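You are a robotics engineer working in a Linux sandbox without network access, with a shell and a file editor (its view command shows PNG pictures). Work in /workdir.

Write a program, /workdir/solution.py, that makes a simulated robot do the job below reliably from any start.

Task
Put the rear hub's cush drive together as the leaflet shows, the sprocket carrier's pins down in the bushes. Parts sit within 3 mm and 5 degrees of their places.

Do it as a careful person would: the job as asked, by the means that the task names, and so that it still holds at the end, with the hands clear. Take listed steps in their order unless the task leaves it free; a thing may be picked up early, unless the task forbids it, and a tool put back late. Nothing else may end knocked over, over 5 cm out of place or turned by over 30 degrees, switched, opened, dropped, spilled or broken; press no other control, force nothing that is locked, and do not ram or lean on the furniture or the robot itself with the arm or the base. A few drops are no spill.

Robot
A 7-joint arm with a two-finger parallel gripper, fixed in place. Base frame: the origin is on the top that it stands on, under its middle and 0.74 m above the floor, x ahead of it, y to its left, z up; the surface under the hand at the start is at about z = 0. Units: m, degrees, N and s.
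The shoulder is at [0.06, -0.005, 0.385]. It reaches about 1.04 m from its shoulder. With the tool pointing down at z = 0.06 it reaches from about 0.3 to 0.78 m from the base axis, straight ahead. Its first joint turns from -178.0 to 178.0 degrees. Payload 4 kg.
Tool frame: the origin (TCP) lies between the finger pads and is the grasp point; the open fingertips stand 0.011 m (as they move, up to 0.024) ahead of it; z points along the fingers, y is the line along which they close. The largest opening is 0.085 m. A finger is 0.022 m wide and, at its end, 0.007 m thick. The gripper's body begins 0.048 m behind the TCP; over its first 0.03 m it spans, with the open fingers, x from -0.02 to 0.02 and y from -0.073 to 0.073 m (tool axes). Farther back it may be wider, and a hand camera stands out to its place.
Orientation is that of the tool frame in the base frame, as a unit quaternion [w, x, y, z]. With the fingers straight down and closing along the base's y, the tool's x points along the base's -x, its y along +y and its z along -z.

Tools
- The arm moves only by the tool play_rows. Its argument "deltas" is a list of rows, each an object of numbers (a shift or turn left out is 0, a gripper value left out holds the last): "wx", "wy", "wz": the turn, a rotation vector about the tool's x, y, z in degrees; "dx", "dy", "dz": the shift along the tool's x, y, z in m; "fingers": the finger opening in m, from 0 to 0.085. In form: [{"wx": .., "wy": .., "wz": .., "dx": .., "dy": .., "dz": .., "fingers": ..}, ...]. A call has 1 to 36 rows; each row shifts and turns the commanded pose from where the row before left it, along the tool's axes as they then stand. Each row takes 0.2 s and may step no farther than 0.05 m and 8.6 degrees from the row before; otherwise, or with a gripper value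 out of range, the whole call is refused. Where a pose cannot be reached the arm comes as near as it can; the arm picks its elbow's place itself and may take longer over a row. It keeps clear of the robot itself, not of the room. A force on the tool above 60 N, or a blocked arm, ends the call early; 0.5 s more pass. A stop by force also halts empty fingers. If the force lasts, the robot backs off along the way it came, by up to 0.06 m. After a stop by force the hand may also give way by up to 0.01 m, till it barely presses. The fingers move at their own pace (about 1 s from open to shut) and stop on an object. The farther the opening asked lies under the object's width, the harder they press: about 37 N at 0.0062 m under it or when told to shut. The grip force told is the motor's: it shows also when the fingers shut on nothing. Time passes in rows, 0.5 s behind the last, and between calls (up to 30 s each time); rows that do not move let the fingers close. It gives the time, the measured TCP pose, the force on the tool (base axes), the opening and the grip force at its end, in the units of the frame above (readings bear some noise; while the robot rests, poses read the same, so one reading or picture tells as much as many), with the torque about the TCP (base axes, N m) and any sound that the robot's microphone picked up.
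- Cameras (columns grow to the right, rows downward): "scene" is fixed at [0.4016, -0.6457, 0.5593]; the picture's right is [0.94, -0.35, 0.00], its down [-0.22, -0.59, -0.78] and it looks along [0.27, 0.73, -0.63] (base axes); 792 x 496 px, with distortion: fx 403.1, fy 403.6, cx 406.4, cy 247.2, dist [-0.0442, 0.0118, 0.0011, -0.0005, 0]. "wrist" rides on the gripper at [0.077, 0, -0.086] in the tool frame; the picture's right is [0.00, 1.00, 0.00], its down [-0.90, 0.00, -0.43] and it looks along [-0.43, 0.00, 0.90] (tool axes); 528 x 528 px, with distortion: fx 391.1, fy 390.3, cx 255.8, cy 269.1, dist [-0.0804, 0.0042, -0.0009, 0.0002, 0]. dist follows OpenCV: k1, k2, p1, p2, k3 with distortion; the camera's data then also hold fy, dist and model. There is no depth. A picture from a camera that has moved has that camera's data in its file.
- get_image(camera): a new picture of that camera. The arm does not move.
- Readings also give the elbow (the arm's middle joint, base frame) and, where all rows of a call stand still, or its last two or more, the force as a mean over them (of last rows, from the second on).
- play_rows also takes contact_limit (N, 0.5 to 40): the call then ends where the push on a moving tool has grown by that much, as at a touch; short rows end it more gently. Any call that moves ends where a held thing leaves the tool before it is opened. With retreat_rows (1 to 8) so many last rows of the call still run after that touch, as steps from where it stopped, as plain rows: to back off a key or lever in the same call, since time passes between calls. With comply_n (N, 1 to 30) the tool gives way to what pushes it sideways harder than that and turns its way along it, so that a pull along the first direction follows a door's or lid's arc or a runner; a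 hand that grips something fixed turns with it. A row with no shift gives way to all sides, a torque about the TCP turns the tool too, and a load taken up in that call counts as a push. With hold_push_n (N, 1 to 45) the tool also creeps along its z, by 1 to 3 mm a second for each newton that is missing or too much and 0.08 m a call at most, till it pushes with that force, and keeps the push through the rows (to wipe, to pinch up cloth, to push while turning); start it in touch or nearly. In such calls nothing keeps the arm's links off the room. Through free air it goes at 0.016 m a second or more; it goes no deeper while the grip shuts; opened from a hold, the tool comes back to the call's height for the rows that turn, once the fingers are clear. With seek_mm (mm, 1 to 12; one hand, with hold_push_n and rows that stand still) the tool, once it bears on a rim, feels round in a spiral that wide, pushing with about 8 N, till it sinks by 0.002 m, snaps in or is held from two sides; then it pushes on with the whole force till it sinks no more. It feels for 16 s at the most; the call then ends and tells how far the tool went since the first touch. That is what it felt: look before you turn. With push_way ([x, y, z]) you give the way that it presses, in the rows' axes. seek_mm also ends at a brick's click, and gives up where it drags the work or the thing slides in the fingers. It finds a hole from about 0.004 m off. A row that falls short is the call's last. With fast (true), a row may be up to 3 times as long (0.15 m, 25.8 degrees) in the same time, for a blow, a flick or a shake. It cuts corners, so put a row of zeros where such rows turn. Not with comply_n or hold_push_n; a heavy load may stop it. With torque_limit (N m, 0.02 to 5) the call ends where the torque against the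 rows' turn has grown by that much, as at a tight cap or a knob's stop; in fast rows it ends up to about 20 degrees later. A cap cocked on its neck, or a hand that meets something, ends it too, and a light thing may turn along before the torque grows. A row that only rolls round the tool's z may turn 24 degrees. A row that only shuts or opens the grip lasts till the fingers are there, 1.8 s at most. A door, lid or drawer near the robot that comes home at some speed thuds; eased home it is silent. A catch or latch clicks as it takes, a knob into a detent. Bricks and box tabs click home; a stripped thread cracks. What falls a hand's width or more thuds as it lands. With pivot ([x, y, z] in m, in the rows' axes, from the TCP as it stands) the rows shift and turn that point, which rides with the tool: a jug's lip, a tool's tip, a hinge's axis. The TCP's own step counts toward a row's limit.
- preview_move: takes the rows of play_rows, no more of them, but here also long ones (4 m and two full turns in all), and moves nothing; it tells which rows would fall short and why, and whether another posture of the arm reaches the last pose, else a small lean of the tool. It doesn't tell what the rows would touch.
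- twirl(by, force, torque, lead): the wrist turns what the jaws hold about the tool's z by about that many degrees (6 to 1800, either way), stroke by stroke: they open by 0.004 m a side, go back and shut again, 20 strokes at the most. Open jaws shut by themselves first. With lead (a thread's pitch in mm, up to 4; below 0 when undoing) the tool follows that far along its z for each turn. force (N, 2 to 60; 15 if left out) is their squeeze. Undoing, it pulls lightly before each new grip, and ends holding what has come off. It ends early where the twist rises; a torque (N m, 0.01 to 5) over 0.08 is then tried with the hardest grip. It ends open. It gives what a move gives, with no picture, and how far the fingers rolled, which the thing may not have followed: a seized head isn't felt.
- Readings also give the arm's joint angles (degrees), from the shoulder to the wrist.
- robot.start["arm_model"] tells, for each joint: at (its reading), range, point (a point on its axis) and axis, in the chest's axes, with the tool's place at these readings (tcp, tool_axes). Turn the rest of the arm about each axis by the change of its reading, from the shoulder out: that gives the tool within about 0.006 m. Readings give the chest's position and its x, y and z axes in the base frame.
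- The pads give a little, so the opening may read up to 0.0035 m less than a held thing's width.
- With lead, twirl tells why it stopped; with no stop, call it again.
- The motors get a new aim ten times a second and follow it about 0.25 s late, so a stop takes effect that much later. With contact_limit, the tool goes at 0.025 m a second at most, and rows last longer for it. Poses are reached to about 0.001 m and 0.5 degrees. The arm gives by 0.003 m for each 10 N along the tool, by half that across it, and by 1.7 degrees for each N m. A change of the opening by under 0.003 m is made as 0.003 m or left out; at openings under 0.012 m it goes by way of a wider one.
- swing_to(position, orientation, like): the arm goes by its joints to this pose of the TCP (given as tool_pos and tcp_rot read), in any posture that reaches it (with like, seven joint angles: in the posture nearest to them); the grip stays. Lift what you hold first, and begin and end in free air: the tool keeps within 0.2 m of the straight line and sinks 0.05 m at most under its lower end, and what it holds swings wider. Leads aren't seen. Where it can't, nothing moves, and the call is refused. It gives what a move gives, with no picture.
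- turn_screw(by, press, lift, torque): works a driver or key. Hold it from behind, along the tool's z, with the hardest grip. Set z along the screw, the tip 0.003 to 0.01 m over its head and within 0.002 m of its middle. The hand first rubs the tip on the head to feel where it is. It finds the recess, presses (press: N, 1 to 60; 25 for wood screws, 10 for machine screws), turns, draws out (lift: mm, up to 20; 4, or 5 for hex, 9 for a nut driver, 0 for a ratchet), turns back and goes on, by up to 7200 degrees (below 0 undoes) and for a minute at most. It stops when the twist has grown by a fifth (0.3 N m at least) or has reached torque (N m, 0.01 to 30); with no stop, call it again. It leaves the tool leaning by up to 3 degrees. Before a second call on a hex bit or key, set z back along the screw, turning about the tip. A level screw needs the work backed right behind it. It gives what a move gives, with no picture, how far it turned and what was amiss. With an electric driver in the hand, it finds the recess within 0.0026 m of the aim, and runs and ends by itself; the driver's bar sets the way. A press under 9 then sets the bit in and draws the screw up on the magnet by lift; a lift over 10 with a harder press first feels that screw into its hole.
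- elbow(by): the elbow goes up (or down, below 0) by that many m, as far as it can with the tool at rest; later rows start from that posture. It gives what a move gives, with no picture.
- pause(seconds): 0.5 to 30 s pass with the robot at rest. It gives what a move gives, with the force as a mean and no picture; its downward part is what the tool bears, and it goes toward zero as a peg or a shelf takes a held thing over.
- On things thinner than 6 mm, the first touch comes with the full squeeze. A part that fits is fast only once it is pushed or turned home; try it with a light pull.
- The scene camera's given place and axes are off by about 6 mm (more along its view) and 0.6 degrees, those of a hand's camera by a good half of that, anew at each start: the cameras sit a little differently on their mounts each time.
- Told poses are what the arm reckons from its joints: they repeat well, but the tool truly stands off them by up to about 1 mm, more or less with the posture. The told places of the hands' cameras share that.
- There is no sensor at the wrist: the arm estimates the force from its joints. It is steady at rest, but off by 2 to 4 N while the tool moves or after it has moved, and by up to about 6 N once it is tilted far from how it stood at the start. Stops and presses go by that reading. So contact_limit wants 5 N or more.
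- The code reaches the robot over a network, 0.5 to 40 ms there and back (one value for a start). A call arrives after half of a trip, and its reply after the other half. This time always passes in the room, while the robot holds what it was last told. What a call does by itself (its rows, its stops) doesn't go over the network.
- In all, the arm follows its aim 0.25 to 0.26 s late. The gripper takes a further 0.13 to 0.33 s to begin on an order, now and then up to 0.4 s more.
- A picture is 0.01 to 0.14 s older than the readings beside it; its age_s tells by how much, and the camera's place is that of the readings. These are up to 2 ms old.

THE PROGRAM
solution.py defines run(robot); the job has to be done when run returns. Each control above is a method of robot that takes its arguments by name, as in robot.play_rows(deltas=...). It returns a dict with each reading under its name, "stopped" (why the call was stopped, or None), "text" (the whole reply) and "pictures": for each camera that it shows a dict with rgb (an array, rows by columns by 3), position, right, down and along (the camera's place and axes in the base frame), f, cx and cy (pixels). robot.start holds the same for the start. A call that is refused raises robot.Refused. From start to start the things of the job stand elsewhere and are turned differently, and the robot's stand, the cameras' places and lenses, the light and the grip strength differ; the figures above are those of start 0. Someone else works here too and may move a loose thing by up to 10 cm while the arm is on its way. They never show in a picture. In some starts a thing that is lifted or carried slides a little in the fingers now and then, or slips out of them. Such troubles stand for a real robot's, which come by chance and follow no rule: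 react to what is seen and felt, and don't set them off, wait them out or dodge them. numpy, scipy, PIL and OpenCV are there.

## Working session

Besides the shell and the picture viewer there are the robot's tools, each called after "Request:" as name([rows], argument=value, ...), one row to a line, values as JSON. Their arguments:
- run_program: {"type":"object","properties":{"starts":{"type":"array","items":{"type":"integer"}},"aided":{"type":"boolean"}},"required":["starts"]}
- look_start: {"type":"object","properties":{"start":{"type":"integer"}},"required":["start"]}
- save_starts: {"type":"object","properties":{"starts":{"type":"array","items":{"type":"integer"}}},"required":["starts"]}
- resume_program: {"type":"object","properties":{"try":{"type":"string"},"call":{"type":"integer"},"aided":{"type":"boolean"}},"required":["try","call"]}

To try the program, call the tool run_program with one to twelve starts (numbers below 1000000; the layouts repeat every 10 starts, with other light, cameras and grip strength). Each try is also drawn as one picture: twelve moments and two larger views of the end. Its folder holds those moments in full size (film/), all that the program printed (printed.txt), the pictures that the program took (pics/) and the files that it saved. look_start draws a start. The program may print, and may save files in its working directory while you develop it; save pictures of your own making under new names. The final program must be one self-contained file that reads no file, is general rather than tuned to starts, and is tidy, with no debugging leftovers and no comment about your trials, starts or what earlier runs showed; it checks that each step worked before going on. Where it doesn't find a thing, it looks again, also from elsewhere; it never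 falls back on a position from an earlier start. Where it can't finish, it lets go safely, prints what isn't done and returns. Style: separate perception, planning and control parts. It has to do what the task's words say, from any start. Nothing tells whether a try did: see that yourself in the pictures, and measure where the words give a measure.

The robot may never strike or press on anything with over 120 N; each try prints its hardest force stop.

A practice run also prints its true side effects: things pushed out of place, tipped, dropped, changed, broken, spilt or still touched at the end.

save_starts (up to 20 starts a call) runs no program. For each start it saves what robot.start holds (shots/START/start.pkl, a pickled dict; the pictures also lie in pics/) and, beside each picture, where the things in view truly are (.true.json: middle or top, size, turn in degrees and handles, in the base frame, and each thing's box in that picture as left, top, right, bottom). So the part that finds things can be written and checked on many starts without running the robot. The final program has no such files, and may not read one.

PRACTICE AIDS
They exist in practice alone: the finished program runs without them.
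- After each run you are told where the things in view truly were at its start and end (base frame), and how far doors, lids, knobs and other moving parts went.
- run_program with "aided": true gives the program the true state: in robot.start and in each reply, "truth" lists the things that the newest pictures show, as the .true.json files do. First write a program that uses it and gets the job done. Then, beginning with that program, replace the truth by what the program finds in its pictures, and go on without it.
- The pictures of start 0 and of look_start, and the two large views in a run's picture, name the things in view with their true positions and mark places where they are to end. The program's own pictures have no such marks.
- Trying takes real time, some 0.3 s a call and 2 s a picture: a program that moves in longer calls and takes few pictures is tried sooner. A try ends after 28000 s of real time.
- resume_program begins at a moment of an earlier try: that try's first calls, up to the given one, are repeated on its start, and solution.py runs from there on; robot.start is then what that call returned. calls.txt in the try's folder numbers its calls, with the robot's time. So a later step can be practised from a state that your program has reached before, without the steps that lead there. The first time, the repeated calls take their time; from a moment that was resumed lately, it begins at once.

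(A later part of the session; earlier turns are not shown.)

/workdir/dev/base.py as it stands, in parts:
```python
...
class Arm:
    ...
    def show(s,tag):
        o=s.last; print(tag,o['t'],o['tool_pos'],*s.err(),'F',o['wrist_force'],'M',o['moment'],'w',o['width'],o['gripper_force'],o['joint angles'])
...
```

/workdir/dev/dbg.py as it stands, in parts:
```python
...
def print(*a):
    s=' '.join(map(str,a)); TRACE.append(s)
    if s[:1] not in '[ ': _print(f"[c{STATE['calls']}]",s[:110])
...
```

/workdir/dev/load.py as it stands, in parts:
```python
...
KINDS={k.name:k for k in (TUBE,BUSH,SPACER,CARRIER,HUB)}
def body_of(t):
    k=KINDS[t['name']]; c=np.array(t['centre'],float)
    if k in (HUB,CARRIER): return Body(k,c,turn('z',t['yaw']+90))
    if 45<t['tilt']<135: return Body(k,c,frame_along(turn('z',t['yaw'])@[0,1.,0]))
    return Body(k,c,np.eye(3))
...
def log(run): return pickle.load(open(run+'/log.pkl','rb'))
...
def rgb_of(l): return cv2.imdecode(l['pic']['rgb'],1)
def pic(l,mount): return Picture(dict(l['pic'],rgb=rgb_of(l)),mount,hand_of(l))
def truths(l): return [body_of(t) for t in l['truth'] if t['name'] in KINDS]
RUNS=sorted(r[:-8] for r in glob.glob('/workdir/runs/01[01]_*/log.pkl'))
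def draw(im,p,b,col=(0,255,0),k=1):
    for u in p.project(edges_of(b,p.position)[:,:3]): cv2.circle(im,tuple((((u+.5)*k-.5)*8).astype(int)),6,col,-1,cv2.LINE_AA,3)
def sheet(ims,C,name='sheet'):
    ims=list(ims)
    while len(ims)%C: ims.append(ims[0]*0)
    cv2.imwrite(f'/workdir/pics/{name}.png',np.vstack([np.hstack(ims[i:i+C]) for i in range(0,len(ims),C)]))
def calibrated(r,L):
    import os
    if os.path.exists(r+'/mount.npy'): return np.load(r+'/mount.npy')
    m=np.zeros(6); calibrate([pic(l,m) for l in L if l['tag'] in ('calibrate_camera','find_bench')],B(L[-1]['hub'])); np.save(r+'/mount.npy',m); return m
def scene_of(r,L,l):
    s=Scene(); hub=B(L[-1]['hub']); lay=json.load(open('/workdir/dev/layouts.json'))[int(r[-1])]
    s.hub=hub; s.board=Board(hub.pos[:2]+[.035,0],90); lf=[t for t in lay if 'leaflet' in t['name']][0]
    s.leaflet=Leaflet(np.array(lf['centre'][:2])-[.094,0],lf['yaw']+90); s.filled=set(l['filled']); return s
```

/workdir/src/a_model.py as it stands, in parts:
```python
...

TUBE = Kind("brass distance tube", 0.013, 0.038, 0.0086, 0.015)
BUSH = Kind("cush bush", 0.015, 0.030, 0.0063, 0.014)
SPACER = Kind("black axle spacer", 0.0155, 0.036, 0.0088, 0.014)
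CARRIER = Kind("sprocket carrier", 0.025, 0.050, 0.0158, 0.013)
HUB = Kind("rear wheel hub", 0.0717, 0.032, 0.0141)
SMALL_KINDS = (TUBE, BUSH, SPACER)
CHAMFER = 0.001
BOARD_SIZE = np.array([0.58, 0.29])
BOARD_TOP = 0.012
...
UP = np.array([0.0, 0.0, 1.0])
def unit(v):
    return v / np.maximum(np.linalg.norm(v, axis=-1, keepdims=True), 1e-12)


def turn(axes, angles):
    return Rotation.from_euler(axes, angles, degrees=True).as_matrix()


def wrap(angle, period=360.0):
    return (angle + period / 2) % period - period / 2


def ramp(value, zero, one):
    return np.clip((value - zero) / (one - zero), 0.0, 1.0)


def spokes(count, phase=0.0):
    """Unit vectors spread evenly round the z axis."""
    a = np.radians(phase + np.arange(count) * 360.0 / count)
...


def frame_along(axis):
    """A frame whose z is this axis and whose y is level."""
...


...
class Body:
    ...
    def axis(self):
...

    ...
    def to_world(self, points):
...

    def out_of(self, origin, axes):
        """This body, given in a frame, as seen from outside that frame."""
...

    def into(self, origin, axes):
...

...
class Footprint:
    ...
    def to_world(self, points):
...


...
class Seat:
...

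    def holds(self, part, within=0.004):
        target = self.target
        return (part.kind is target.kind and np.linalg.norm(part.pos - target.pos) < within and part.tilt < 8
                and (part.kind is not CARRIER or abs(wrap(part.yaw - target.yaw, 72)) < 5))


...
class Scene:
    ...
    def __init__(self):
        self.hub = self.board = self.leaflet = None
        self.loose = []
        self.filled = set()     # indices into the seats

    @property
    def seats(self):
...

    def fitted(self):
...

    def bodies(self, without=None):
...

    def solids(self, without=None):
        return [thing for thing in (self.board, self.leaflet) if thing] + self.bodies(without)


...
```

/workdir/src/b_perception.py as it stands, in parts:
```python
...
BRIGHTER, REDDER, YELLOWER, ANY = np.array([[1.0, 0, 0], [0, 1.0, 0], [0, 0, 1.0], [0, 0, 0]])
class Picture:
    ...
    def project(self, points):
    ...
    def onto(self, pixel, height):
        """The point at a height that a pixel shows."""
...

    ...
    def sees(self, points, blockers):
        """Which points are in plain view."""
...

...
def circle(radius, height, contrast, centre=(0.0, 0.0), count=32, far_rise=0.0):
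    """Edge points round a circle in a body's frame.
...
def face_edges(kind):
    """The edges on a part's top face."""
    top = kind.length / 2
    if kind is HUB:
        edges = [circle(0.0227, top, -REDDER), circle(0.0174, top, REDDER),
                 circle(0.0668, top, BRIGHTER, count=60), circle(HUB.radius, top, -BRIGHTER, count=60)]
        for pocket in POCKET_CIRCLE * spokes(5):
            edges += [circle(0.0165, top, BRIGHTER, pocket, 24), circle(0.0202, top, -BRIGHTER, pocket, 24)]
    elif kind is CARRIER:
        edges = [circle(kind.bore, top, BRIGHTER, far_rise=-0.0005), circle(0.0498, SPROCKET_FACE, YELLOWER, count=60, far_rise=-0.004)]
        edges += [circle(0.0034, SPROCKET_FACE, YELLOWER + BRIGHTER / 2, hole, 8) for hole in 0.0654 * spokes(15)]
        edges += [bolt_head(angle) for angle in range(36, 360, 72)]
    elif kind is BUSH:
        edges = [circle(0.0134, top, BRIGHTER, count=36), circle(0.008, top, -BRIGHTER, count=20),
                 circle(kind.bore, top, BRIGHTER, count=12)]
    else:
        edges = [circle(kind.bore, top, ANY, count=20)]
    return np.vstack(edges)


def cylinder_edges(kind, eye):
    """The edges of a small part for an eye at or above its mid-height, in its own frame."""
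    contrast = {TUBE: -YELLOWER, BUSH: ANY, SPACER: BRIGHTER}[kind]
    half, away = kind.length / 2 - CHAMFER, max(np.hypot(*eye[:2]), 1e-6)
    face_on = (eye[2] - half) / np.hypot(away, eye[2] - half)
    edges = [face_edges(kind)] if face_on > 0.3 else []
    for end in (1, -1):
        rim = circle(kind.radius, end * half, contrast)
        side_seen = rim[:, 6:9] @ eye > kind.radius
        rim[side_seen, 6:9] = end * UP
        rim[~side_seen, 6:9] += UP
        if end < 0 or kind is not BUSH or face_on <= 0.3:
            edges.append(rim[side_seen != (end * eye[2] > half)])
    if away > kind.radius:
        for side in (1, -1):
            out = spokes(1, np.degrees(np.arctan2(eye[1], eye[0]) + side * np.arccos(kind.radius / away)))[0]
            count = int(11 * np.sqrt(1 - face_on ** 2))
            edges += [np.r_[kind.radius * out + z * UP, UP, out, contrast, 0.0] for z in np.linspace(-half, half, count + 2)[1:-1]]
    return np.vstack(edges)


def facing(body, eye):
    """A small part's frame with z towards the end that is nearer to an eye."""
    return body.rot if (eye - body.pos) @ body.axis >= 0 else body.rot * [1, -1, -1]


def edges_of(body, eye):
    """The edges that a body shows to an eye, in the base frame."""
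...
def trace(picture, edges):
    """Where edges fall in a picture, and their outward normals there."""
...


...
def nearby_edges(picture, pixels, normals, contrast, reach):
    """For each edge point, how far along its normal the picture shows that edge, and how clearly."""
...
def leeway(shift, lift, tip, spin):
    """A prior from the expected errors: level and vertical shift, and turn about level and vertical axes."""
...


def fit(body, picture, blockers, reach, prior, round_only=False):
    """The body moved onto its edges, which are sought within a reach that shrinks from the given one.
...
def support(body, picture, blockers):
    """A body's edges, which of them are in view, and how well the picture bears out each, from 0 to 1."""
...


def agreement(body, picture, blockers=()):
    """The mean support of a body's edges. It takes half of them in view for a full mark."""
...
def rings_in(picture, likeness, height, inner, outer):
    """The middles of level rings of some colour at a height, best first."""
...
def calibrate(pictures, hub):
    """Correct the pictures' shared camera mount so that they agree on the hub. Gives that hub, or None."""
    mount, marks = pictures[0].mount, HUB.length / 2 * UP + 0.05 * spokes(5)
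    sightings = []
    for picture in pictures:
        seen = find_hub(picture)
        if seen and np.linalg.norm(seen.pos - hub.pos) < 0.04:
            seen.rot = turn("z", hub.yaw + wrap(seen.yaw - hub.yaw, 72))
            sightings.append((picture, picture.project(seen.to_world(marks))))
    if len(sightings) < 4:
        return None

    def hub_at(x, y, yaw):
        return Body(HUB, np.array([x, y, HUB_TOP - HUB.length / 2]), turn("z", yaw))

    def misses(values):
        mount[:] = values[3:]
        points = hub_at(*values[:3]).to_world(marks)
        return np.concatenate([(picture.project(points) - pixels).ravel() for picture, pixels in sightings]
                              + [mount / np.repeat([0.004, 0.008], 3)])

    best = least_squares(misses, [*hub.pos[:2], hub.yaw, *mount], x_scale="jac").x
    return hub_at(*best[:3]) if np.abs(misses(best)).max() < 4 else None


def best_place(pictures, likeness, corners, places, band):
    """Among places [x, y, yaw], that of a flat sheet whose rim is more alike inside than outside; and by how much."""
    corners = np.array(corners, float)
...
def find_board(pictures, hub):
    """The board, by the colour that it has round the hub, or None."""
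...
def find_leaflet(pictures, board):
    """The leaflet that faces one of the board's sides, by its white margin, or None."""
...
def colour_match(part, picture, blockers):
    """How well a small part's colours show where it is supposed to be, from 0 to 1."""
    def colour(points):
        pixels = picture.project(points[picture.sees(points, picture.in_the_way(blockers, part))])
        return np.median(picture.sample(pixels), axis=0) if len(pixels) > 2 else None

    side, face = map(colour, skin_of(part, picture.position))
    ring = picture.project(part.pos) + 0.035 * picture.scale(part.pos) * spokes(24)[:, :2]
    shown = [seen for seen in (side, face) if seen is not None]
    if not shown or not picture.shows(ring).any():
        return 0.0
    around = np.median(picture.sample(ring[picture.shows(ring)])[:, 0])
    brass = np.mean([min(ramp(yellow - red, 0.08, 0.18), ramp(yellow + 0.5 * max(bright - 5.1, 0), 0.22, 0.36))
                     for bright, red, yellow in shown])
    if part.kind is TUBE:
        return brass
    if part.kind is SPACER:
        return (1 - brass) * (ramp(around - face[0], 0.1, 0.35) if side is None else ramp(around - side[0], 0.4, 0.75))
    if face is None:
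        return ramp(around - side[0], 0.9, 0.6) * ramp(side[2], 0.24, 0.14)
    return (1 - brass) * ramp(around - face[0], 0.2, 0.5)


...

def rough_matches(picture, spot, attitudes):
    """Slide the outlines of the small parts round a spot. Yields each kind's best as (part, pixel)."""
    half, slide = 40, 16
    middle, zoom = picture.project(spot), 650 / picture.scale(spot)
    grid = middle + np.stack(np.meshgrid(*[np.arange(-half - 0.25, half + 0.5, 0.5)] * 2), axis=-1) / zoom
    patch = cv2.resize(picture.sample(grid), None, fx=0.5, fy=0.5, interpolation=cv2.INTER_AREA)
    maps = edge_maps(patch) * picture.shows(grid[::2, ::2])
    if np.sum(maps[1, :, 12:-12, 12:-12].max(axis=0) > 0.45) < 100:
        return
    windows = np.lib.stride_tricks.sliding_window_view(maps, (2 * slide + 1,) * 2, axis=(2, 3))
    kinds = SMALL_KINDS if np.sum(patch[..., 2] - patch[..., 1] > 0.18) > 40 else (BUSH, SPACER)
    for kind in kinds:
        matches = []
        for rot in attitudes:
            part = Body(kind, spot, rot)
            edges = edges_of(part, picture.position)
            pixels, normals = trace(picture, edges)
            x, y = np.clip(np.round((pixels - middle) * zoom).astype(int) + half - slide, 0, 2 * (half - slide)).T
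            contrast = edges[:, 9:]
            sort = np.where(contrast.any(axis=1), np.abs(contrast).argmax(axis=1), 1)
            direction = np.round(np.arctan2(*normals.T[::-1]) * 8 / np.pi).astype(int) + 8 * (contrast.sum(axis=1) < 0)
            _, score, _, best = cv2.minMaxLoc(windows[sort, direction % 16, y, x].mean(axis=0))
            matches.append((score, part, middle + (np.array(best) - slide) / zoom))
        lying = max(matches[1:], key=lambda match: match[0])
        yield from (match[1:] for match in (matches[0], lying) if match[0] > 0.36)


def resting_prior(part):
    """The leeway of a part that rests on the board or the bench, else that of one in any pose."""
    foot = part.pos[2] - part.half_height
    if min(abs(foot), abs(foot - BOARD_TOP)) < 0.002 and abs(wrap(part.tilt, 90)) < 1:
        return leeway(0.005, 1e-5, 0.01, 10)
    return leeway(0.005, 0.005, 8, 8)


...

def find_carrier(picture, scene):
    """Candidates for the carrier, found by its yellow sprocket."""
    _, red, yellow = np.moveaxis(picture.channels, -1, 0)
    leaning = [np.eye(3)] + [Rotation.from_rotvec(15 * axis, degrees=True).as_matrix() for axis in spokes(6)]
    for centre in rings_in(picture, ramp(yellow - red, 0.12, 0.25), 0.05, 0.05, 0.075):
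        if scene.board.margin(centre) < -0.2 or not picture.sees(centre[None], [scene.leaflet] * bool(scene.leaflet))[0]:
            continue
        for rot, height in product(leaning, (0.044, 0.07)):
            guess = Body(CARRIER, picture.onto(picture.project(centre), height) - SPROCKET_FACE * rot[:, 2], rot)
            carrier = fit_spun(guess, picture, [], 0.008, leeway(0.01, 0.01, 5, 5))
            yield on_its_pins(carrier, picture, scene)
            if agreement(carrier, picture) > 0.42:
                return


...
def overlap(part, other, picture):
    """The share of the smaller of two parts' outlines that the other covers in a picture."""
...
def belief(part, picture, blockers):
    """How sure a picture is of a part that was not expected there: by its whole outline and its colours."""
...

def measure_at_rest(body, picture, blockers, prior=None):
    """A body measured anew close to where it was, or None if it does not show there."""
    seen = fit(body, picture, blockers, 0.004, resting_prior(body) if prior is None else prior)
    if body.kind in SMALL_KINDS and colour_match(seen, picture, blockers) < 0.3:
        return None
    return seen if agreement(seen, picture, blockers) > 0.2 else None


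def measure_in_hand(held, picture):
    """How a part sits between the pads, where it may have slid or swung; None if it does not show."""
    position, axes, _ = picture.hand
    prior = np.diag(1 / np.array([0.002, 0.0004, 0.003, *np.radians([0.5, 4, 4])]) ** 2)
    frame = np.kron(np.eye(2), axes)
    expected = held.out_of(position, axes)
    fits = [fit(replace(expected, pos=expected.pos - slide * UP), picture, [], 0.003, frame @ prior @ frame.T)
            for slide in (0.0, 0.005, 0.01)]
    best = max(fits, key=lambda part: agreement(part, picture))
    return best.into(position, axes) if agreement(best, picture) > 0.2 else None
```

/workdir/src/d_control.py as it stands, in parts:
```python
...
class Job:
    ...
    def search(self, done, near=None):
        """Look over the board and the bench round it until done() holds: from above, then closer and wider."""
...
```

```bash
cd /workdir; cat > /tmp/t14.py <<'E'
exec(open('/workdir/dev/load.py').read())
res={}
for r in RUNS:
    L=log(r); m=calibrated(r,L)
    for i,l in enumerate(L):
        if not (l['held'] or l['tag']=='pick'): continue
        p=pic(l,m)
        for tt in l['truth']:
            if tt['name'] not in KINDS: continue
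            t=body_of(tt)
            if t.kind is HUB or np.linalg.norm(t.pos-p.hand[0])>.035 or t.tilt>45: continue
            if tt['tilt']>1.5 and tt['tilt']<178.5: print(r[-3:],i,l['tag'],tt['name'],'true tilt',tt['tilt']); continue
            g=fit(t,p,[],.003,leeway(.005,1e-5,.01,5))
            e=edges_of(g,p.position); px,n=trace(p,e); ms,cl=nearby_edges(p,px,n,e[:,9:],2.0); cl=cl*p.sees(e[:,:3],[])
            loc=(e[:,:3]-g.pos)@g.rot; rad=np.hypot(loc[:,0],loc[:,1]); vert=np.abs(e[:,5])>.9
            sl=np.sum((p.project(e[:,:3]+1e-5*unit(e[:,6:9]))-px)*n,axis=1)*1e5
            near=np.sum((p.position-g.pos)[:2]*(e[:,:2]-g.pos[:2]),axis=1)>0
            for k in range(len(e)):
                if cl[k]>.25 and (t.kind is not CARRIER or rad[k]<.0501 and abs(rad[k]-.0498)<1e-5 or rad[k]<.02):
                    res.setdefault((t.kind.name,'side' if vert[k] else f'r{rad[k]:.4f} z{loc[k,2]:.4f}',bool(near[k]) and not vert[k]),[]).append((ms[k],ms[k]/max(sl[k],1)*1e3))
for k in sorted(res):
    v=np.array(res[k]); print(k,len(v),'px %.2f mm %.2f sd %.2f'%(np.median(v[:,0]),np.median(v[:,1]),v[:,0].std()))
E
python3 /tmp/t14.py
```

```text
108 41 pick sprocket carrier true tilt 2
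108 42 insert sprocket carrier true tilt 2
('black axle spacer', 'r0.0088 z0.0180', False) 158 px 0.22 mm 0.08 sd 0.89
('black axle spacer', 'r0.0088 z0.0180', True) 130 px -0.29 mm -0.09 sd 0.88
('black axle spacer', 'r0.0155 z-0.0170', True) 130 px -0.13 mm -0.18 sd 0.51
('black axle spacer', 'r0.0155 z0.0170', False) 227 px -0.20 mm -0.07 sd 0.32
('black axle spacer', 'r0.0155 z0.0170', True) 14 px -0.42 mm -0.16 sd 0.31
('black axle spacer', 'side', False) 121 px -0.54 mm -0.19 sd 0.58
('brass distance tube', 'r0.0086 z0.0190', False) 156 px -0.90 mm -0.32 sd 0.76
('brass distance tube', 'r0.0086 z0.0190', True) 159 px -0.23 mm -0.08 sd 0.73
('brass distance tube', 'r0.0130 z-0.0180', True) 201 px -0.41 mm -0.46 sd 0.65
('brass distance tube', 'r0.0130 z0.0180', False) 215 px -0.29 mm -0.09 sd 0.73
('brass distance tube', 'r0.0130 z0.0180', True) 9 px -1.05 mm -0.42 sd 0.48
('brass distance tube', 'side', False) 85 px -1.19 mm -0.43 sd 0.55
('cush bush', 'r0.0063 z0.0150', False) 462 px -0.51 mm -0.18 sd 0.52
('cush bush', 'r0.0063 z0.0150', True) 407 px 1.32 mm 0.43 sd 0.64
('cush bush', 'r0.0080 z0.0150', False) 769 px 1.28 mm 0.45 sd 0.40
('cush bush', 'r0.0080 z0.0150', True) 779 px 0.55 mm 0.18 sd 0.35
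('cush bush', 'r0.0134 z0.0150', False) 1273 px 0.68 mm 0.24 sd 0.38
('cush bush', 'r0.0134 z0.0150', True) 1220 px 0.11 mm 0.03 sd 0.33
('cush bush', 'r0.0150 z-0.0140', True) 652 px 0.28 mm 0.29 sd 0.52
('cush bush', 'r0.0150 z0.0140', False) 49 px 0.08 mm 0.04 sd 1.31
('cush bush', 'r0.0150 z0.0140', True) 1 px -0.88 mm -0.26 sd 0.00
('cush bush', 'side', False) 416 px 0.08 mm 0.03 sd 0.58
('sprocket carrier', 'r0.0158 z0.0245', False) 165 px 0.64 mm 0.25 sd 0.61
('sprocket carrier', 'r0.0158 z0.0245', True) 22 px -0.32 mm -0.09 sd 0.39
('sprocket carrier', 'r0.0158 z0.0250', True) 137 px -0.50 mm -0.15 sd 1.00
('sprocket carrier', 'r0.0498 z0.0040', False) 109 px -1.46 mm -0.73 sd 0.80
('sprocket carrier', 'r0.0498 z0.0040', True) 130 px 0.09 mm 0.03 sd 0.92
('sprocket carrier', 'r0.0498 z0.0080', True) 157 px 0.56 mm 0.16 sd 0.54
```

```bash
cd /workdir; python3 - <<'E'
s=open('src/b_perception.py').read()
s=s.replace('''        edges = [circle(0.0134, top, BRIGHTER, count=36), circle(0.008, top, -BRIGHTER, count=20),
                 circle(kind.bore, top, BRIGHTER, count=12)]''','''        edges = [circle(0.01355, top, BRIGHTER, count=36), circle(0.0083, top, -BRIGHTER, count=20),
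                 circle(kind.bore, top, BRIGHTER, count=12)]''')
a=s.index('def cylinder_edges'); b=s.index('def facing')
t=s[a:b].replace("kind.radius","radius").replace("contrast = {TUBE: -YELLOWER, BUSH: ANY, SPACER: BRIGHTER}[kind]","contrast, blur = {TUBE: (-YELLOWER, 0.0003), BUSH: (ANY, 0.0), SPACER: (BRIGHTER, 0.00015)}[kind]")
t=t.replace("half, away = kind.length / 2 - CHAMFER, max(","radius, half, away = kind.radius - blur, kind.length / 2 - CHAMFER, max(")
s=s[:a]+t+s[b:]
open('src/b_perception.py','w').write(s)
s=open('src/a_model.py').read()
s=s.replace("0.038, 0.0086,","0.038, 0.0084,").replace("0.030, 0.0063,","0.030, 0.0064,")
open('src/a_model.py','w').write(s)
E
(python3 /tmp/t13.py 0 > /tmp/o0 & python3 /tmp/t13.py 1 > /tmp/o1; wait); cat > /tmp/sum.py <<'E'
import re,numpy as np
np.set_printoptions(precision=2,suppress=True)
R={}
for ln in open('/tmp/o0').readlines()+open('/tmp/o1').readlines():
    if 'NONE' in ln: print(ln); continue
    v=[np.array(x.split(),float) for x in re.findall(r'\[([^\]]*)\]',ln)]; k=ln.split()[2][:3]+ln.split()[3]
    tl=float(re.search(r'tilt ([\d.]+)',ln)[1])
    if tl>2: print(ln.strip()[:150])
    R.setdefault(k,[]).append(np.r_[v[0]-(v[1] if len(v)>1 else 0),tl])
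for k,v in R.items(): v=np.array(v); print(k,len(v),v.mean(0),v.std(0),np.abs(v).max(0))
E
python3 /tmp/sum.py
```

```text
rt2 38 set_do cush b lean 44 agr 0.64 vs truth(tool) [ 0.2 -1.  -2. ] tilt 4.6/0.0
103 39 set_do cush b lean 38 agr 0.68 vs truth(tool) [ 0.8  0.5 -1.3] tilt 2.9/0.0
101 29 set_do cush b lean 38 agr 0.48 vs truth(tool) [ 0.4 -0.4  0.4] tilt 2.5/0.0
insbrass 7 [ 0.13 -0.06 -0.31  0.79] [0.54 0.41 0.51 0.23] [1.  0.8 1.2 1.1]
inscush 36 [ 0.15 -0.01 -0.31  0.39] [0.41 0.43 0.45 0.23] [1.1 1.  1.  1. ]
setcush 9 [-0.06 -0.03  0.3   1.78] [0.87 0.61 1.49 1.3 ] [1.9 1.  2.6 4.6]
inssprock 7 [ 0.89  0.33 -0.34  0.5 ] [0.75 1.17 0.28 0.52] [1.8 1.7 0.9 1.6]
insblack 8 [-0.61 -0.19  0.12  0.46] [0.55 0.36 0.44 0.25] [1.9 1.  1.1 0.8]
setbrass 2 [ 1.45  0.3  -0.65  0.85] [0.85 0.3  1.85 0.25] [2.3 0.6 2.5 1.1]
setblack 2 [ 1.2   0.7  -0.45  0.6 ] [0.5  0.1  0.95 0.3 ] [1.7 0.8 1.4 0.9]
```

```bash
cd /workdir; sed -i 's/count=60, far_rise=-0.004)/count=60, far_rise=-0.0047)/' src/b_perception.py
cat > /tmp/t15.py <<'E'
exec(open('/workdir/dev/load.py').read())
res={}
for r in RUNS:
    L=log(r); m=calibrated(r,L)
    for i,l in enumerate(L):
        if l['held'] or l['tag'] in ('find_bench',): continue
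        p=pic(l,m); s=scene_of(r,L,l); T=truths(l)
        if np.linalg.norm(p.position-s.hub.pos)>.36: continue
        if 6 not in s.filled:
            h=measure_at_rest(s.hub,p,s.fitted())
            if h: s.hub=h
        for k,seat in enumerate(s.seats):
            if k<6 and 6 in s.filled: continue
            there=any(seat.holds(t,.006) for t in T)
            covered=k<6 and any(s.seats[6].holds(t,.006) for t in T)
            if covered: continue
            blk=[s.hub]+[x.target for j,x in enumerate(s.seats) if j in s.filled and j!=k]
            vis=p.sees(edges_of(seat.target,p.position)[:,:3],blk).mean()
            if vis<.4: continue
            g=fit(seat.target,p,blk,.003,leeway(.001,.003,1,5)); a=agreement(g,p,blk); c=colour_match(g,p,blk) if g.kind in SMALL_KINDS else 1
            d=(g.pos-seat.target.pos)*1e3
            res.setdefault((g.kind.name,there),[]).append((a,c,np.hypot(*d[:2]),d[2],g.tilt,vis,a*c))
            if there and (a<.3 or c<.5 or abs(d[2])>3 or g.tilt>5) or not there and a*c>.2: print(r[-3:],i,l['tag'],k,there,'a %.2f c %.2f'%(a,c),d.round(1),'t %.1f vis %.2f dist %.2f'%(g.tilt,vis,np.linalg.norm(p.position-g.pos)))
for k in sorted(res):
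    v=np.array(res[k]); print(k,len(v)); print(np.percentile(v,[0,50,100],axis=0).round(2))
E
python3 /tmp/t15.py
```

```text
rt2 14 is_seated 0 True a 0.60 c 0.30 [-0.1  0.8  2.3] t 0.6 vis 0.72 dist 0.17
103 17 is_seated 0 True a 0.54 c 0.05 [-0.1  0.7  1.4] t 0.4 vis 0.72 dist 0.18
108 17 is_seated 0 True a 0.51 c 0.00 [-0.2  0.5  1.6] t 0.5 vis 0.70 dist 0.19
109 22 is_seated 0 True a 0.57 c 0.24 [ 0.2 -0.1  0.2] t 0.1 vis 0.65 dist 0.20
('black axle spacer', False) 72
[[ 0.    0.    0.06 -4.26  0.    0.41  0.  ]
 [ 0.05  0.    0.64  0.25  0.16  1.    0.  ]
 [ 0.17  0.57  1.81  4.02  0.48  1.    0.07]]
('black axle spacer', True) 7
[[ 0.6   1.    0.4  -2.43  0.11  0.68  0.6 ]
 [ 0.68  1.    1.03 -1.3   0.26  0.7   0.68]
 [ 0.81  1.    1.76 -0.52  0.42  0.7   0.81]]
('brass distance tube', False) 28
[[ 0.09  0.    0.28 -1.39  0.03  0.68  0.  ]
 [ 0.11  0.    0.58  2.48  0.11  0.72  0.  ]
 [ 0.13  0.    0.78  3.03  0.21  0.74  0.  ]]
('brass distance tube', True) 33
[[ 0.47  0.    0.06 -0.95  0.07  0.52  0.  ]
 [ 0.6   0.5   0.3   0.41  0.36  0.7   0.31]
 [ 0.68  1.    0.79  2.35  0.64  0.74  0.64]]
('cush bush', False) 230
[[ 0.03  0.    0.02 -4.83  0.01  0.41  0.  ]
 [ 0.14  0.19  0.81  0.11  0.14  0.79  0.03]
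 [ 0.2   1.    2.3   4.29  0.58  0.88  0.19]]
('cush bush', True) 110
[[ 0.54  0.79  0.01 -2.34  0.02  0.42  0.54]
 [ 0.73  1.    0.35 -0.95  0.23  0.8   0.73]
 [ 0.8   1.    1.31  0.34  0.61  0.87  0.8 ]]
('sprocket carrier', False) 72
[[ 0.    1.    0.04 -3.3   0.01  0.42  0.  ]
 [ 0.01  1.    0.52 -0.2   0.17  0.91  0.01]
 [ 0.03  1.    1.29  3.2   0.53  1.    0.03]]
('sprocket carrier', True) 14
[[ 0.45  1.    0.77 -0.13  0.11  0.93  0.45]
 [ 0.5   1.    1.43  0.19  0.26  0.96  0.5 ]
 [ 0.58  1.    2.79  0.5   0.56  1.    0.58]]
```

```bash
cd /workdir; python3 - <<'E'
s=open('src/b_perception.py').read()
s=s.replace('''    brass = np.mean([min(ramp(yellow - red, 0.08, 0.18), ramp(yellow + 0.5 * max(bright - 5.1, 0), 0.22, 0.36))
                     for bright, red, yellow in shown])
''','''    brass = max(min(ramp(yellow - red, 0.08, 0.18), ramp(yellow + 0.5 * max(bright - 5.1, 0), 0.22, 0.36))
                for bright, red, yellow in shown)
''')
s=s.replace('''    best = least_squares(misses, [*hub.pos[:2], hub.yaw, *mount], x_scale="jac").x
    return hub_at(*best[:3]) if np.abs(misses(best)).max() < 4 else None
''','''    best = least_squares(misses, [*hub.pos[:2], hub.yaw, *mount], x_scale="jac").x
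    if np.abs(misses(best)).max() < 4:
        return hub_at(*best[:3])
    mount[:] = 0.0
    return None
''')
s=s.replace('''def rough_matches(picture, spot, attitudes):
    """Slide the outlines of the small parts round a spot. Yields each kind's best as (part, pixel)."""''','''def rough_matches(picture, spot, kinds, attitudes):
    """Slide the outlines of small parts round a spot. Yields the best as (part, pixel): upright, and in another attitude."""''')
s=s.replace('''    kinds = SMALL_KINDS if np.sum(patch[..., 2] - patch[..., 1] > 0.18) > 40 else (BUSH, SPACER)
    for kind in kinds:
        matches = []
''','''    for kind in kinds:
        if kind is TUBE and np.sum(patch[..., 2] - patch[..., 1] > 0.18) < 40:
            continue
        matches = []
''')
a=s.index('def resting_prior'); b=s.index('def find_carrier')
s=s[:a]+'''def rests_flat(part):
    """Whether a part stands or lies level on the board or the bench."""
    foot = part.pos[2] - part.half_height
    return min(abs(foot), abs(foot - BOARD_TOP)) < 0.002 and abs(wrap(part.tilt, 90)) < 1


def resting_prior(part):
    return leeway(0.005, 1e-5, 0.01, 10) if rests_flat(part) else leeway(0.005, 0.005, 8, 8)


def spots_in_view(picture, scene, height, farthest):
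    """Points at a height over the board and the bench round it, each with its distance from the hub or the carrier."""
    steps = [np.arange(-side / 2 - 0.26, side / 2 + 0.27, 0.04) for side in BOARD_SIZE]
    spots = scene.board.to_world(list(product(*steps, [height])))
    spots = spots[(np.linalg.norm(spots - picture.position, axis=1) < farthest) & picture.sees(spots, scene.leaflets())]
    return zip(spots, np.min([np.linalg.norm(spots[:, :2] - body.pos[:2], axis=1) for body in scene.large_bodies()], axis=0))


def placements(part, pixel, picture, scene):
    """A part that shows at a pixel, as it could rest on the board, on the bench or across the board's edge."""
    for floor in (BOARD_TOP, 0.0):
        guess = replace(part, pos=picture.onto(pixel, floor + part.half_height))
        margin = scene.board.margin(guess.pos)
        if any(thing.distance(guess.pos) < 0.006 for thing in [scene.hub, *scene.leaflets()]):
            continue
        if margin > -0.004 if floor else margin < -0.006:
            yield guess, resting_prior(guess)
        if floor and -0.016 < margin < 0.004:
            yield guess, leeway(0.005, 0.005, 15, 15)


def find_small_parts(picture, scene):
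    """Candidates for the small parts on the board and the bench."""
    kinds = [kind for kind in SMALL_KINDS if kind in scene.wanted()]
    attitudes = [np.eye(3)] + [frame_along(axis) for axis in spokes(24)[:12]]
    for spot, distance in spots_in_view(picture, scene, 0.022, 0.6):
        for part, pixel in rough_matches(picture, spot, kinds, attitudes) if distance > 0.07 else ():
            for guess, prior in placements(part, pixel, picture, scene):
                yield fit(guess, picture, scene.large_bodies(), 0.003, prior)


def find_fallen_parts(picture, scene):
    """Candidates for the missing small parts on top of the hub or the carrier, in any attitude."""
    kinds = [kind for kind in SMALL_KINDS if kind in scene.missing()]
    attitudes = [np.eye(3)] + [frame_along(axis) for axis in spokes(24)[:12]]
    attitudes += [frame_along(unit(axis + rise * UP)) for axis in spokes(12) for rise in (0.6, 1.7)]
    for spot, distance in spots_in_view(picture, scene, 0.06, 0.3):
        for part, pixel in rough_matches(picture, spot, kinds, attitudes) if kinds and distance < 0.11 else ():
            for height in (0.042, 0.06, 0.085):
                seen = fit(replace(part, pos=picture.onto(pixel, height)), picture, [], 0.003, leeway(0.01, 0.01, 15, 15))
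                if 0.025 < seen.pos[2] < 0.12 and all(body.distance(seen.pos) > 0.006 for body in scene.fitted()):
                    yield seen


'''+s[b:]
s=s.replace("if scene.board.margin(centre) < -0.2 or not picture.sees(centre[None], [scene.leaflet] * bool(scene.leaflet))[0]:",
"if scene.board.margin(centre) < -0.2 or scene.leaflets() and not picture.sees(centre[None], scene.leaflets())[0]:")
s=s.replace('''    leaning = [np.eye(3)] + [Rotation.from_rotvec(15 * axis, degrees=True).as_matrix() for axis in spokes(6)]
    for centre in rings_in(picture, ramp(yellow - red, 0.12, 0.25), 0.05, 0.05, 0.075):
        if scene.board.margin(centre) < -0.2 or scene.leaflets() and not picture.sees(centre[None], scene.leaflets())[0]:
            continue
''','''    leaning = [np.eye(3)] + [Rotation.from_rotvec(15 * axis, degrees=True).as_matrix() for axis in spokes(6)]
    for centre in rings_in(picture, ramp(yellow - red, 0.12, 0.25), 0.05, 0.05, 0.075):
        line = np.linspace(centre, picture.position, 30)
        if scene.board.margin(centre) < -0.2 or any(leaflet.distance(line).min() < 0 for leaflet in scene.leaflets()):
            continue
''')
a=s.index('def measure_at_rest')
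s=s[:a]+'''def measure_at_rest(body, picture, blockers, prior=None):
    """A body measured anew close to where it was, or None if it does not show there."""
    seen = fit(body, picture, blockers, 0.004, resting_prior(body) if prior is None else prior)
    colour = max(colour_match(seen, picture, blockers), 0.6) if body.kind in SMALL_KINDS else 1.0
    return seen if agreement(seen, picture, blockers) * colour > 0.2 else None


def measure_in_hand(held, picture):
    """How a part sits between the pads, where it may have slid or swung; None if it does not show."""
    position, axes, _ = picture.hand
    frame = np.kron(np.eye(2), axes)
    prior = frame @ np.diag(1 / np.array([0.002, 0.0004, 0.003, *np.radians([0.5, 4, 4])]) ** 2) @ frame.T
    best, best_mark = None, 0.24
    for swing in (0, 15, -15):
        for slide in (0.0, 0.005, 0.01):
            guess = held.out_of(np.zeros(3), turn("y", swing)).out_of(position - slide * UP, axes)
            seen = fit(guess, picture, [], 0.003, prior)
            if agreement(seen, picture) > best_mark:
                best, best_mark = seen.into(position, axes), agreement(seen, picture)
        if best_mark > 0.35:
            break
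    return best


def update_parts(picture, scene):
    """Bring the scene's loose parts up to date: follow the known ones, then add those that are new."""
    marks = {}      # of the parts that this picture shows
    for part in list(scene.loose):
        blockers = scene.solids(without=part)
        in_view = support(part, picture, blockers)[1].mean() * (np.linalg.norm(part.pos - picture.position) < 0.45)
        seen = measure_at_rest(part, picture, blockers) if in_view > 0.4 else None
        if seen or in_view > 0.8:
            scene.loose.remove(part)
        if seen:
            scene.loose.append(seen)
            marks[seen] = agreement(seen, picture, blockers) + 0.05

    def same_thing(part, other):
        if CARRIER in (part.kind, other.kind):
            return part.kind is other.kind
        return overlap(part, other, picture) > 0.3 if other in marks else np.linalg.norm(part.pos - other.pos) < 0.025

    def admit(candidates, least):
        blockers = [scene.board, *scene.leaflets(), *scene.large_bodies()]
        rated = [(belief(part, picture, blockers) * (1.0 if rests_flat(part) else 0.85), part) for part in candidates]
        for mark, part in sorted(rated, key=lambda entry: -entry[0]):
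            rivals = [other for other in scene.loose if same_thing(part, other)]
            if mark > max([least + 0.15 * ramp(-scene.board.margin(part.pos), 0.08, 0.2)] + [marks.get(rival, 0) for rival in rivals]):
                scene.loose = [other for other in scene.loose if other not in rivals] + [part]
                marks[part] = mark

    if CARRIER in scene.wanted() and not any(part.kind is CARRIER and mark > 0.4 for part, mark in marks.items()):
        admit(find_carrier(picture, scene), 0.2)
    admit(find_small_parts(picture, scene), 0.21)
    admit(find_fallen_parts(picture, scene), 0.27)


def update_seats(picture, scene):
    """Count those seats as filled that a close picture shows with their parts right down in them."""
    for index, seat in enumerate(scene.seats):
        ready = seat.target.kind in (TUBE, BUSH) or scene.filled >= set(range(index))
        if index in scene.filled or not ready or np.linalg.norm(seat.target.pos - picture.position) > 0.36:
            continue
        blockers = [scene.hub, *scene.fitted()]
        seen = fit(seat.target, picture, blockers, 0.003, leeway(0.001, 0.003, 1, 5))
        if agreement(seen, picture, blockers) > 0.32 and seat.holds(seen):
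            scene.filled.add(index)
            scene.loose = [part for part in scene.loose if np.linalg.norm(part.pos - seen.pos) > 0.015]
'''
open('src/b_perception.py','w').write(s)

s=open('src/a_model.py').read()
s=s.replace('''    def holds(self, part, within=0.004):
        target = self.target
        return (part.kind is target.kind and np.linalg.norm(part.pos - target.pos) < within and part.tilt < 8
                and (part.kind is not CARRIER or abs(wrap(part.yaw - target.yaw, 72)) < 5))
''','''    def holds(self, part):
        """Whether a part is at the target, as closely as one picture can tell."""
        offset = part.pos - self.target.pos
        return (np.hypot(*offset[:2]) < 0.004 and abs(offset[2]) < 0.004 and part.tilt < 4
                and (part.kind is not CARRIER or abs(wrap(part.yaw - self.target.yaw, 72)) < 5))
''')
s=s.replace('''    def solids(self, without=None):
        return [thing for thing in (self.board, self.leaflet) if thing] + self.bodies(without)
''','''    def large_bodies(self):
        return [body for body in self.bodies() if body.kind not in SMALL_KINDS]

    def leaflets(self):
        return [self.leaflet] if self.leaflet else []

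    def solids(self, without=None):
        return [self.board, *self.leaflets(), *self.bodies(without)]

    def wanted(self):
        """The kind of part for each empty seat."""
        return [seat.target.kind for index, seat in enumerate(self.seats) if index not in self.filled]

    def missing(self):
        """The kinds of which fewer parts are known than there are empty seats."""
        wanted, known = self.wanted(), [part.kind for part in self.loose]
        return {kind for kind in wanted if known.count(kind) < wanted.count(kind)}
''')
s=s.replace('''        self.filled = set()     # indices into the seats
''','''        self.filled = set()     # indices into the seats
        self.misgrips = []      # tool poses at which a grasp has failed
''')
open('src/a_model.py','w').write(s)
E
cat > /tmp/t16.py <<'E'
# replay the logs through update_seats/update_parts and compare with the truth
exec(open('/workdir/dev/load.py').read())
ALL={}
for r in RUNS[int(sys.argv[1])::2]:
    L=log(r); m=calibrated(r,L); s=scene_of(r,L,L[0])
    P=[pic(l,m) for l in L if l['tag'] in ('find_bench','calibrate_camera')]
    s.board=find_board(P,s.hub); s.leaflet=find_leaflet(P,s.board); prev=None; tt=[]
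    for i,l in enumerate(L):
        T=[b for b in truths(l) if b.kind is not HUB]
        if l['held']:
            if prev is None and s.loose:
                h=L[i-1]; near=[b for b in s.loose if np.linalg.norm(b.pos-h['pos'])<.04]
                for b in near: s.loose.remove(b)
            prev=1; continue
        prev=None
        p=pic(l,m); t0=time.time(); update_seats(p,s); update_parts(p,s); tt.append(time.time()-t0)
        same=lambda c,b:c.kind is b.kind and np.linalg.norm(c.pos-b.pos)<.006 and abs(c.axis@b.axis)>.97
        false=[c for c in s.loose if not any(same(c,b) for b in T)]
        seated={k for k,x in enumerate(s.seats) if any(b.kind is x.target.kind and x.holds(b) for b in T)}
        un=[b for b in T if not any(same(c,b) for c in s.loose) and not any(b.kind is x.target.kind and x.holds(b) for x in s.seats)]
        msg=f"false {[(c.kind.name[:5],c.pos.round(3).tolist(),round(c.tilt)) for c in false]} unknown {[(c.kind.name[:5],c.pos.round(3).tolist(),round(c.tilt)) for c in un] if i>=5 else len(un)}"+(f" SEATS {s.filled} vs {seated}" if not (s.filled>=seated and s.filled<=seated|set(l['filled'])) else '')
        if msg!=ALL.get(r): print(r[-3:],i,l['tag'][:6],msg)
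        ALL[r]=msg
    print(r[-3:],'time',np.percentile(tt,[50,90,100]))
E
(python3 /tmp/t16.py 0 > /tmp/o0 2>&1 & python3 /tmp/t16.py 1 > /tmp/o1 2>&1; wait); cat /tmp/o0 /tmp/o1 | cut -c1-260
```

```text
rt2 0 find_b false [] unknown 2
rt2 2 calibr false [('cush ', [0.222, 0.424, 0.087], 88)] unknown 2
rt2 3 calibr false [('cush ', [0.178, 0.408, 0.058], 76), ('cush ', [0.221, 0.437, 0.085], 88)] unknown 2
rt2 4 calibr false [('cush ', [0.22, 0.395, 0.054], 86), ('cush ', [0.245, 0.442, 0.076], 54), ('cush ', [0.235, 0.265, 0.072], 2), ('cush ', [0.168, 0.414, 0.061], 90)] unknown 2
rt2 5 calibr false [('cush ', [0.235, 0.265, 0.072], 2), ('cush ', [0.166, 0.411, 0.057], 88)] unknown [('cush ', [0.066, 0.696, 0.015], 90), ('cush ', [0.419, 0.704, 0.015], 90)]
rt2 6 search false [('cush ', [0.235, 0.265, 0.072], 2), ('cush ', [0.171, 0.406, 0.055], 85)] unknown [('cush ', [0.066, 0.696, 0.015], 90), ('cush ', [0.419, 0.704, 0.015], 90)]
rt2 10 is_sea false [('cush ', [0.235, 0.265, 0.072], 2), ('cush ', [0.162, 0.465, 0.081], 82)] unknown [('cush ', [0.066, 0.696, 0.015], 90), ('cush ', [0.419, 0.704, 0.015], 90)]
rt2 15 pick false [('cush ', [0.235, 0.265, 0.072], 2), ('cush ', [0.162, 0.465, 0.081], 82)] unknown [('cush ', [0.066, 0.696, 0.015], 90)]
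rt2 18 is_sea false [('cush ', [0.235, 0.265, 0.072], 2), ('cush ', [0.163, 0.47, 0.083], 81)] unknown [('cush ', [0.066, 0.696, 0.015], 90)]
rt2 19 pick false [('cush ', [0.235, 0.265, 0.072], 2), ('cush ', [0.163, 0.47, 0.083], 81)] unknown [('cush ', [0.066, 0.696, 0.015], 90)] SEATS {0, 1, 2, 4} vs {0, 1, 2}
rt2 25 is_sea false [('cush ', [0.235, 0.265, 0.072], 2)] unknown [('cush ', [0.066, 0.696, 0.015], 90)] SEATS {0, 1, 2, 3, 4} vs {0, 1, 2, 3}
rt2 26 pick false [('cush ', [0.235, 0.265, 0.072], 2), ('black', [0.399, 0.651, 0.028], 6)] unknown [] SEATS {0, 1, 2, 3, 4} vs {0, 1, 2, 3}
rt2 32 is_sea false [('cush ', [0.235, 0.265, 0.072], 2), ('black', [0.399, 0.651, 0.028], 6)] unknown []
rt2 33 pick false [('cush ', [0.235, 0.265, 0.072], 2)] unknown []
rt2 43 pick false [] unknown []
rt2 time [0.73  3.408 4.889]
103 0 find_b false [('brass', [0.451, 0.38, 0.024], 75)] unknown 4
103 1 find_b false [] unknown 3
103 2 calibr false [('cush ', [0.255, 0.427, 0.062], 61)] unknown 3
103 3 calibr false [('cush ', [0.256, 0.429, 0.063], 58), ('cush ', [0.31, 0.44, 0.087], 69)] unknown 3
103 4 calibr false [('cush ', [0.251, 0.443, 0.072], 88), ('cush ', [0.268, 0.396, 0.055], 86), ('cush ', [0.297, 0.442, 0.073], 61)] unknown 3
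103 5 calibr false [('cush ', [0.216, 0.409, 0.045], 58), ('cush ', [0.259, 0.396, 0.066], 65), ('cush ', [0.266, 0.474, 0.046], 57)] unknown [('cush ', [0.308, 0.753, 0.015], 90), ('cush ', [0.377, 0.692, 0.027], 0), ('cush ', [0.365, 0.64, 0.027], 0)]
103 6 search false [] unknown [('cush ', [0.308, 0.753, 0.015], 90)]
103 17 is_sea false [('cush ', [0.252, 0.447, 0.08], 83), ('cush ', [0.295, 0.443, 0.061], 19)] unknown [('cush ', [0.308, 0.753, 0.015], 90)]
103 21 is_sea false [('cush ', [0.295, 0.448, 0.061], 23)] unknown [('cush ', [0.308, 0.753, 0.015], 90)]
103 22 pick false [('cush ', [0.295, 0.448, 0.061], 23)] unknown []
103 24 recove false [] unknown []
103 time [0.746 2.767 4.092]
107 0 find_b false [] unknown 6
107 1 find_b false [('black', [0.095, 0.193, 0.028], 90)] unknown 3
107 2 find_b false [('black', [0.095, 0.193, 0.028], 90)] unknown 1
107 5 calibr false [('black', [0.095, 0.193, 0.028], 90), ('cush ', [0.165, 0.49, 0.083], 57), ('cush ', [0.129, 0.509, 0.057], 4)] unknown [('cush ', [0.254, 0.809, 0.015], 90)]
107 6 calibr false [('black', [0.095, 0.193, 0.028], 90), ('cush ', [0.159, 0.455, 0.08], 84)] unknown [('cush ', [0.254, 0.809, 0.015], 90)]
107 7 calibr false [('black', [0.095, 0.193, 0.028], 90)] unknown [('cush ', [0.254, 0.809, 0.015], 90)]
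107 12 is_sea false [('black', [0.095, 0.193, 0.028], 90), ('cush ', [0.11, 0.512, 0.071], 84)] unknown [('cush ', [0.254, 0.809, 0.015], 90)]
107 20 is_sea false [('black', [0.095, 0.193, 0.028], 90), ('cush ', [0.111, 0.515, 0.073], 81)] unknown [('cush ', [0.254, 0.809, 0.015], 90)]
107 21 pick false [('black', [0.095, 0.193, 0.028], 90), ('cush ', [0.111, 0.515, 0.073], 81)] unknown []
107 24 is_sea false [('black', [0.095, 0.193, 0.028], 90)] unknown []
107 41 recove false [('black', [0.092, 0.197, 0.027], 90)] unknown []
107 time [0.771 3.061 4.492]
109 0 find_b false [] unknown 4
109 2 calibr false [('cush ', [0.27, 0.471, 0.088], 84), ('cush ', [0.277, 0.435, 0.05], 80)] unknown 3
109 3 calibr false [('cush ', [0.277, 0.434, 0.05], 74), ('cush ', [0.225, 0.459, 0.054], 79)] unknown 3
109 4 calibr false [('cush ', [0.275, 0.437, 0.05], 68), ('cush ', [0.223, 0.458, 0.049], 83)] unknown 3
109 5 calibr false [('cush ', [0.273, 0.438, 0.047], 70), ('cush ', [0.225, 0.458, 0.048], 78)] unknown [('cush ', [0.244, 0.807, 0.015], 90), ('cush ', [0.319, 0.765, 0.027], 0), ('black', [0.454, 0.307, 0.015], 90)]
109 6 search false [('cush ', [0.275, 0.438, 0.047], 71), ('cush ', [0.225, 0.455, 0.047], 88)] unknown [('cush ', [0.244, 0.807, 0.015], 90)]
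109 10 is_sea false [('cush ', [0.275, 0.438, 0.047], 71), ('cush ', [0.223, 0.456, 0.044], 80)] unknown [('cush ', [0.244, 0.807, 0.015], 90)]
109 14 is_sea false [('cush ', [0.275, 0.437, 0.049], 65), ('cush ', [0.225, 0.457, 0.047], 80)] unknown [('cush ', [0.244, 0.807, 0.015], 90)]
109 15 pick false [('cush ', [0.275, 0.437, 0.049], 65), ('cush ', [0.225, 0.457, 0.047], 80)] unknown []
109 22 is_sea false [('cush ', [0.225, 0.457, 0.047], 80), ('cush ', [0.276, 0.437, 0.049], 60)] unknown []
109 26 is_sea false [('cush ', [0.278, 0.439, 0.048], 64)] unknown []
109 33 is_sea false [] unknown []
109 time [0.572 3.253 4.507]
101 0 find_b false [] unknown 2
101 2 calibr false [('cush ', [0.261, 0.424, 0.064], 86)] unknown 2
101 3 calibr false [('cush ', [0.271, 0.436, 0.083], 83)] unknown 2
101 4 calibr false [('cush ', [0.271, 0.393, 0.052], 84), ('cush ', [0.254, 0.447, 0.088], 90), ('cush ', [0.218, 0.413, 0.06], 90)] unknown 2
101 5 calibr false [] unknown [('cush ', [0.465, 0.703, 0.015], 90), ('cush ', [0.211, 0.704, 0.027], 0)]
101 7 pick false [] unknown [('cush ', [0.211, 0.704, 0.027], 0)]
101 10 is_sea false [('cush ', [0.212, 0.465, 0.073], 80)] unknown [('cush ', [0.211, 0.704, 0.027], 0)]
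101 14 is_sea false [('cush ', [0.215, 0.466, 0.069], 83)] unknown [('cush ', [0.211, 0.704, 0.027], 0)]
101 15 pick false [('cush ', [0.215, 0.466, 0.069], 83)] unknown []
101 18 is_sea false [('cush ', [0.214, 0.467, 0.068], 82)] unknown []
101 22 is_sea false [] unknown []
101 time [0.773 3.142 4.55 ]
104 0 find_b false [] unknown 6
104 1 find_b false [] unknown 2
104 4 calibr false [('cush ', [0.225, 0.389, 0.062], 83), ('cush ', [0.222, 0.424, 0.089], 88)] unknown 2
104 5 calibr false [('cush ', [0.225, 0.389, 0.062], 83), ('cush ', [0.219, 0.436, 0.084], 87), ('cush ', [0.177, 0.409, 0.058], 80)] unknown [('cush ', [0.152, 0.717, 0.027], 0), ('cush ', [0.345, 0.755, 0.015], 90)]
104 6 calibr false [('cush ', [0.175, 0.412, 0.058], 80), ('cush ', [0.22, 0.394, 0.053], 85), ('cush ', [0.245, 0.442, 0.076], 54)] unknown [('cush ', [0.152, 0.717, 0.027], 0), ('cush ', [0.345, 0.755, 0.015], 90)]
104 7 calibr false [] unknown [('cush ', [0.152, 0.717, 0.027], 0), ('cush ', [0.345, 0.755, 0.015], 90)]
104 16 is_sea false [('cush ', [0.207, 0.447, 0.084], 66), ('cush ', [0.169, 0.413, 0.057], 88)] unknown [('cush ', [0.152, 0.717, 0.027], 0), ('cush ', [0.345, 0.755, 0.015], 90)]
104 17 pick false [('cush ', [0.207, 0.447, 0.084], 66), ('cush ', [0.169, 0.413, 0.057], 88)] unknown [('cush ', [0.152, 0.717, 0.027], 0)]
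104 20 is_sea false [('cush ', [0.207, 0.447, 0.084], 66), ('cush ', [0.167, 0.412, 0.052], 90)] unknown [('cush ', [0.152, 0.717, 0.027], 0)]
104 24 is_sea false [('cush ', [0.207, 0.447, 0.084], 66)] unknown [('cush ', [0.152, 0.717, 0.027], 0)]
104 25 pick false [('cush ', [0.207, 0.447, 0.084], 66)] unknown []
104 28 is_sea false [] unknown []
104 time [0.714 3.366 4.465]
108 0 find_b false [] unknown 4
108 2 calibr false [('cush ', [0.173, 0.423, 0.091], 83)] unknown 4
108 3 calibr false [('cush ', [0.126, 0.41, 0.056], 75), ('cush ', [0.177, 0.394, 0.058], 85), ('cush ', [0.169, 0.439, 0.085], 86), ('cush ', [0.131, 0.46, 0.058], 4)] unknown 4
108 4 calibr false [('cush ', [0.146, 0.437, 0.074], 67), ('cush ', [0.164, 0.403, 0.08], 59), ('cush ', [0.119, 0.464, 0.054], 83)] unknown 4
108 5 calibr false [('cush ', [0.149, 0.424, 0.06], 87)] unknown [('brass', [0.354, 0.614, 0.013], 90), ('cush ', [0.019, 0.692, 0.015], 90), ('cush ', [0.121, 0.71, 0.027], 0), ('cush ', [0.265, 0.64, 0.027], 0)]
108 6 search false [('cush ', [0.151, 0.426, 0.059], 88)] unknown [('cush ', [0.019, 0.692, 0.015], 90), ('cush ', [0.121, 0.71, 0.027], 0)]
108 13 is_sea false [('cush ', [0.115, 0.411, 0.055], 85)] unknown [('cush ', [0.019, 0.692, 0.015], 90), ('cush ', [0.121, 0.71, 0.027], 0)]
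108 17 is_sea false [('cush ', [0.16, 0.45, 0.085], 63), ('cush ', [0.198, 0.434, 0.061], 28)] unknown [('cush ', [0.019, 0.692, 0.015], 90), ('cush ', [0.121, 0.71, 0.027], 0)]
108 18 pick false [('cush ', [0.16, 0.45, 0.085], 63), ('cush ', [0.198, 0.434, 0.061], 28)] unknown [('cush ', [0.019, 0.692, 0.015], 90)]
108 21 is_sea false [('cush ', [0.16, 0.45, 0.085], 63), ('cush ', [0.201, 0.434, 0.058], 18)] unknown [('cush ', [0.019, 0.692, 0.015], 90)]
108 26 pick false [('cush ', [0.16, 0.45, 0.085], 63), ('cush ', [0.201, 0.434, 0.058], 18)] unknown []
108 28 recove false [('cush ', [0.198, 0.439, 0.064], 19)] unknown []
108 32 is_sea false [] unknown []
108 time [0.785 2.363 3.882]
```

```bash
cd /workdir; cat > /tmp/t17.py <<'E'
exec(open('/workdir/dev/load.py').read())
r=RUNS[0]; L=log(r); m=calibrated(r,L); l=L[19]; p=pic(l,m); s=scene_of(r,L,l); seat=s.seats[4]
blk=[s.hub,*s.fitted()]; g=fit(seat.target,p,blk,.003,leeway(.001,.003,1,5)); e,seen,marks=support(g,p,blk); print(agreement(g,p,blk),seen.mean(),marks.sum()/seen.sum(),(g.pos-seat.target.pos)*1e3)
im=cv2.resize(rgb_of(l)[...,::-1],None,fx=1.5,fy=1.5).copy(); draw(im,p,g,k=1.5); cv2.imwrite('/workdir/pics/sheet.png',im)
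E
python3 /tmp/t17.py
```

```text
0.34484256402039176 0.4423076923076923 0.3898220288926168 [ 0.132  0.347 -1.173]
```

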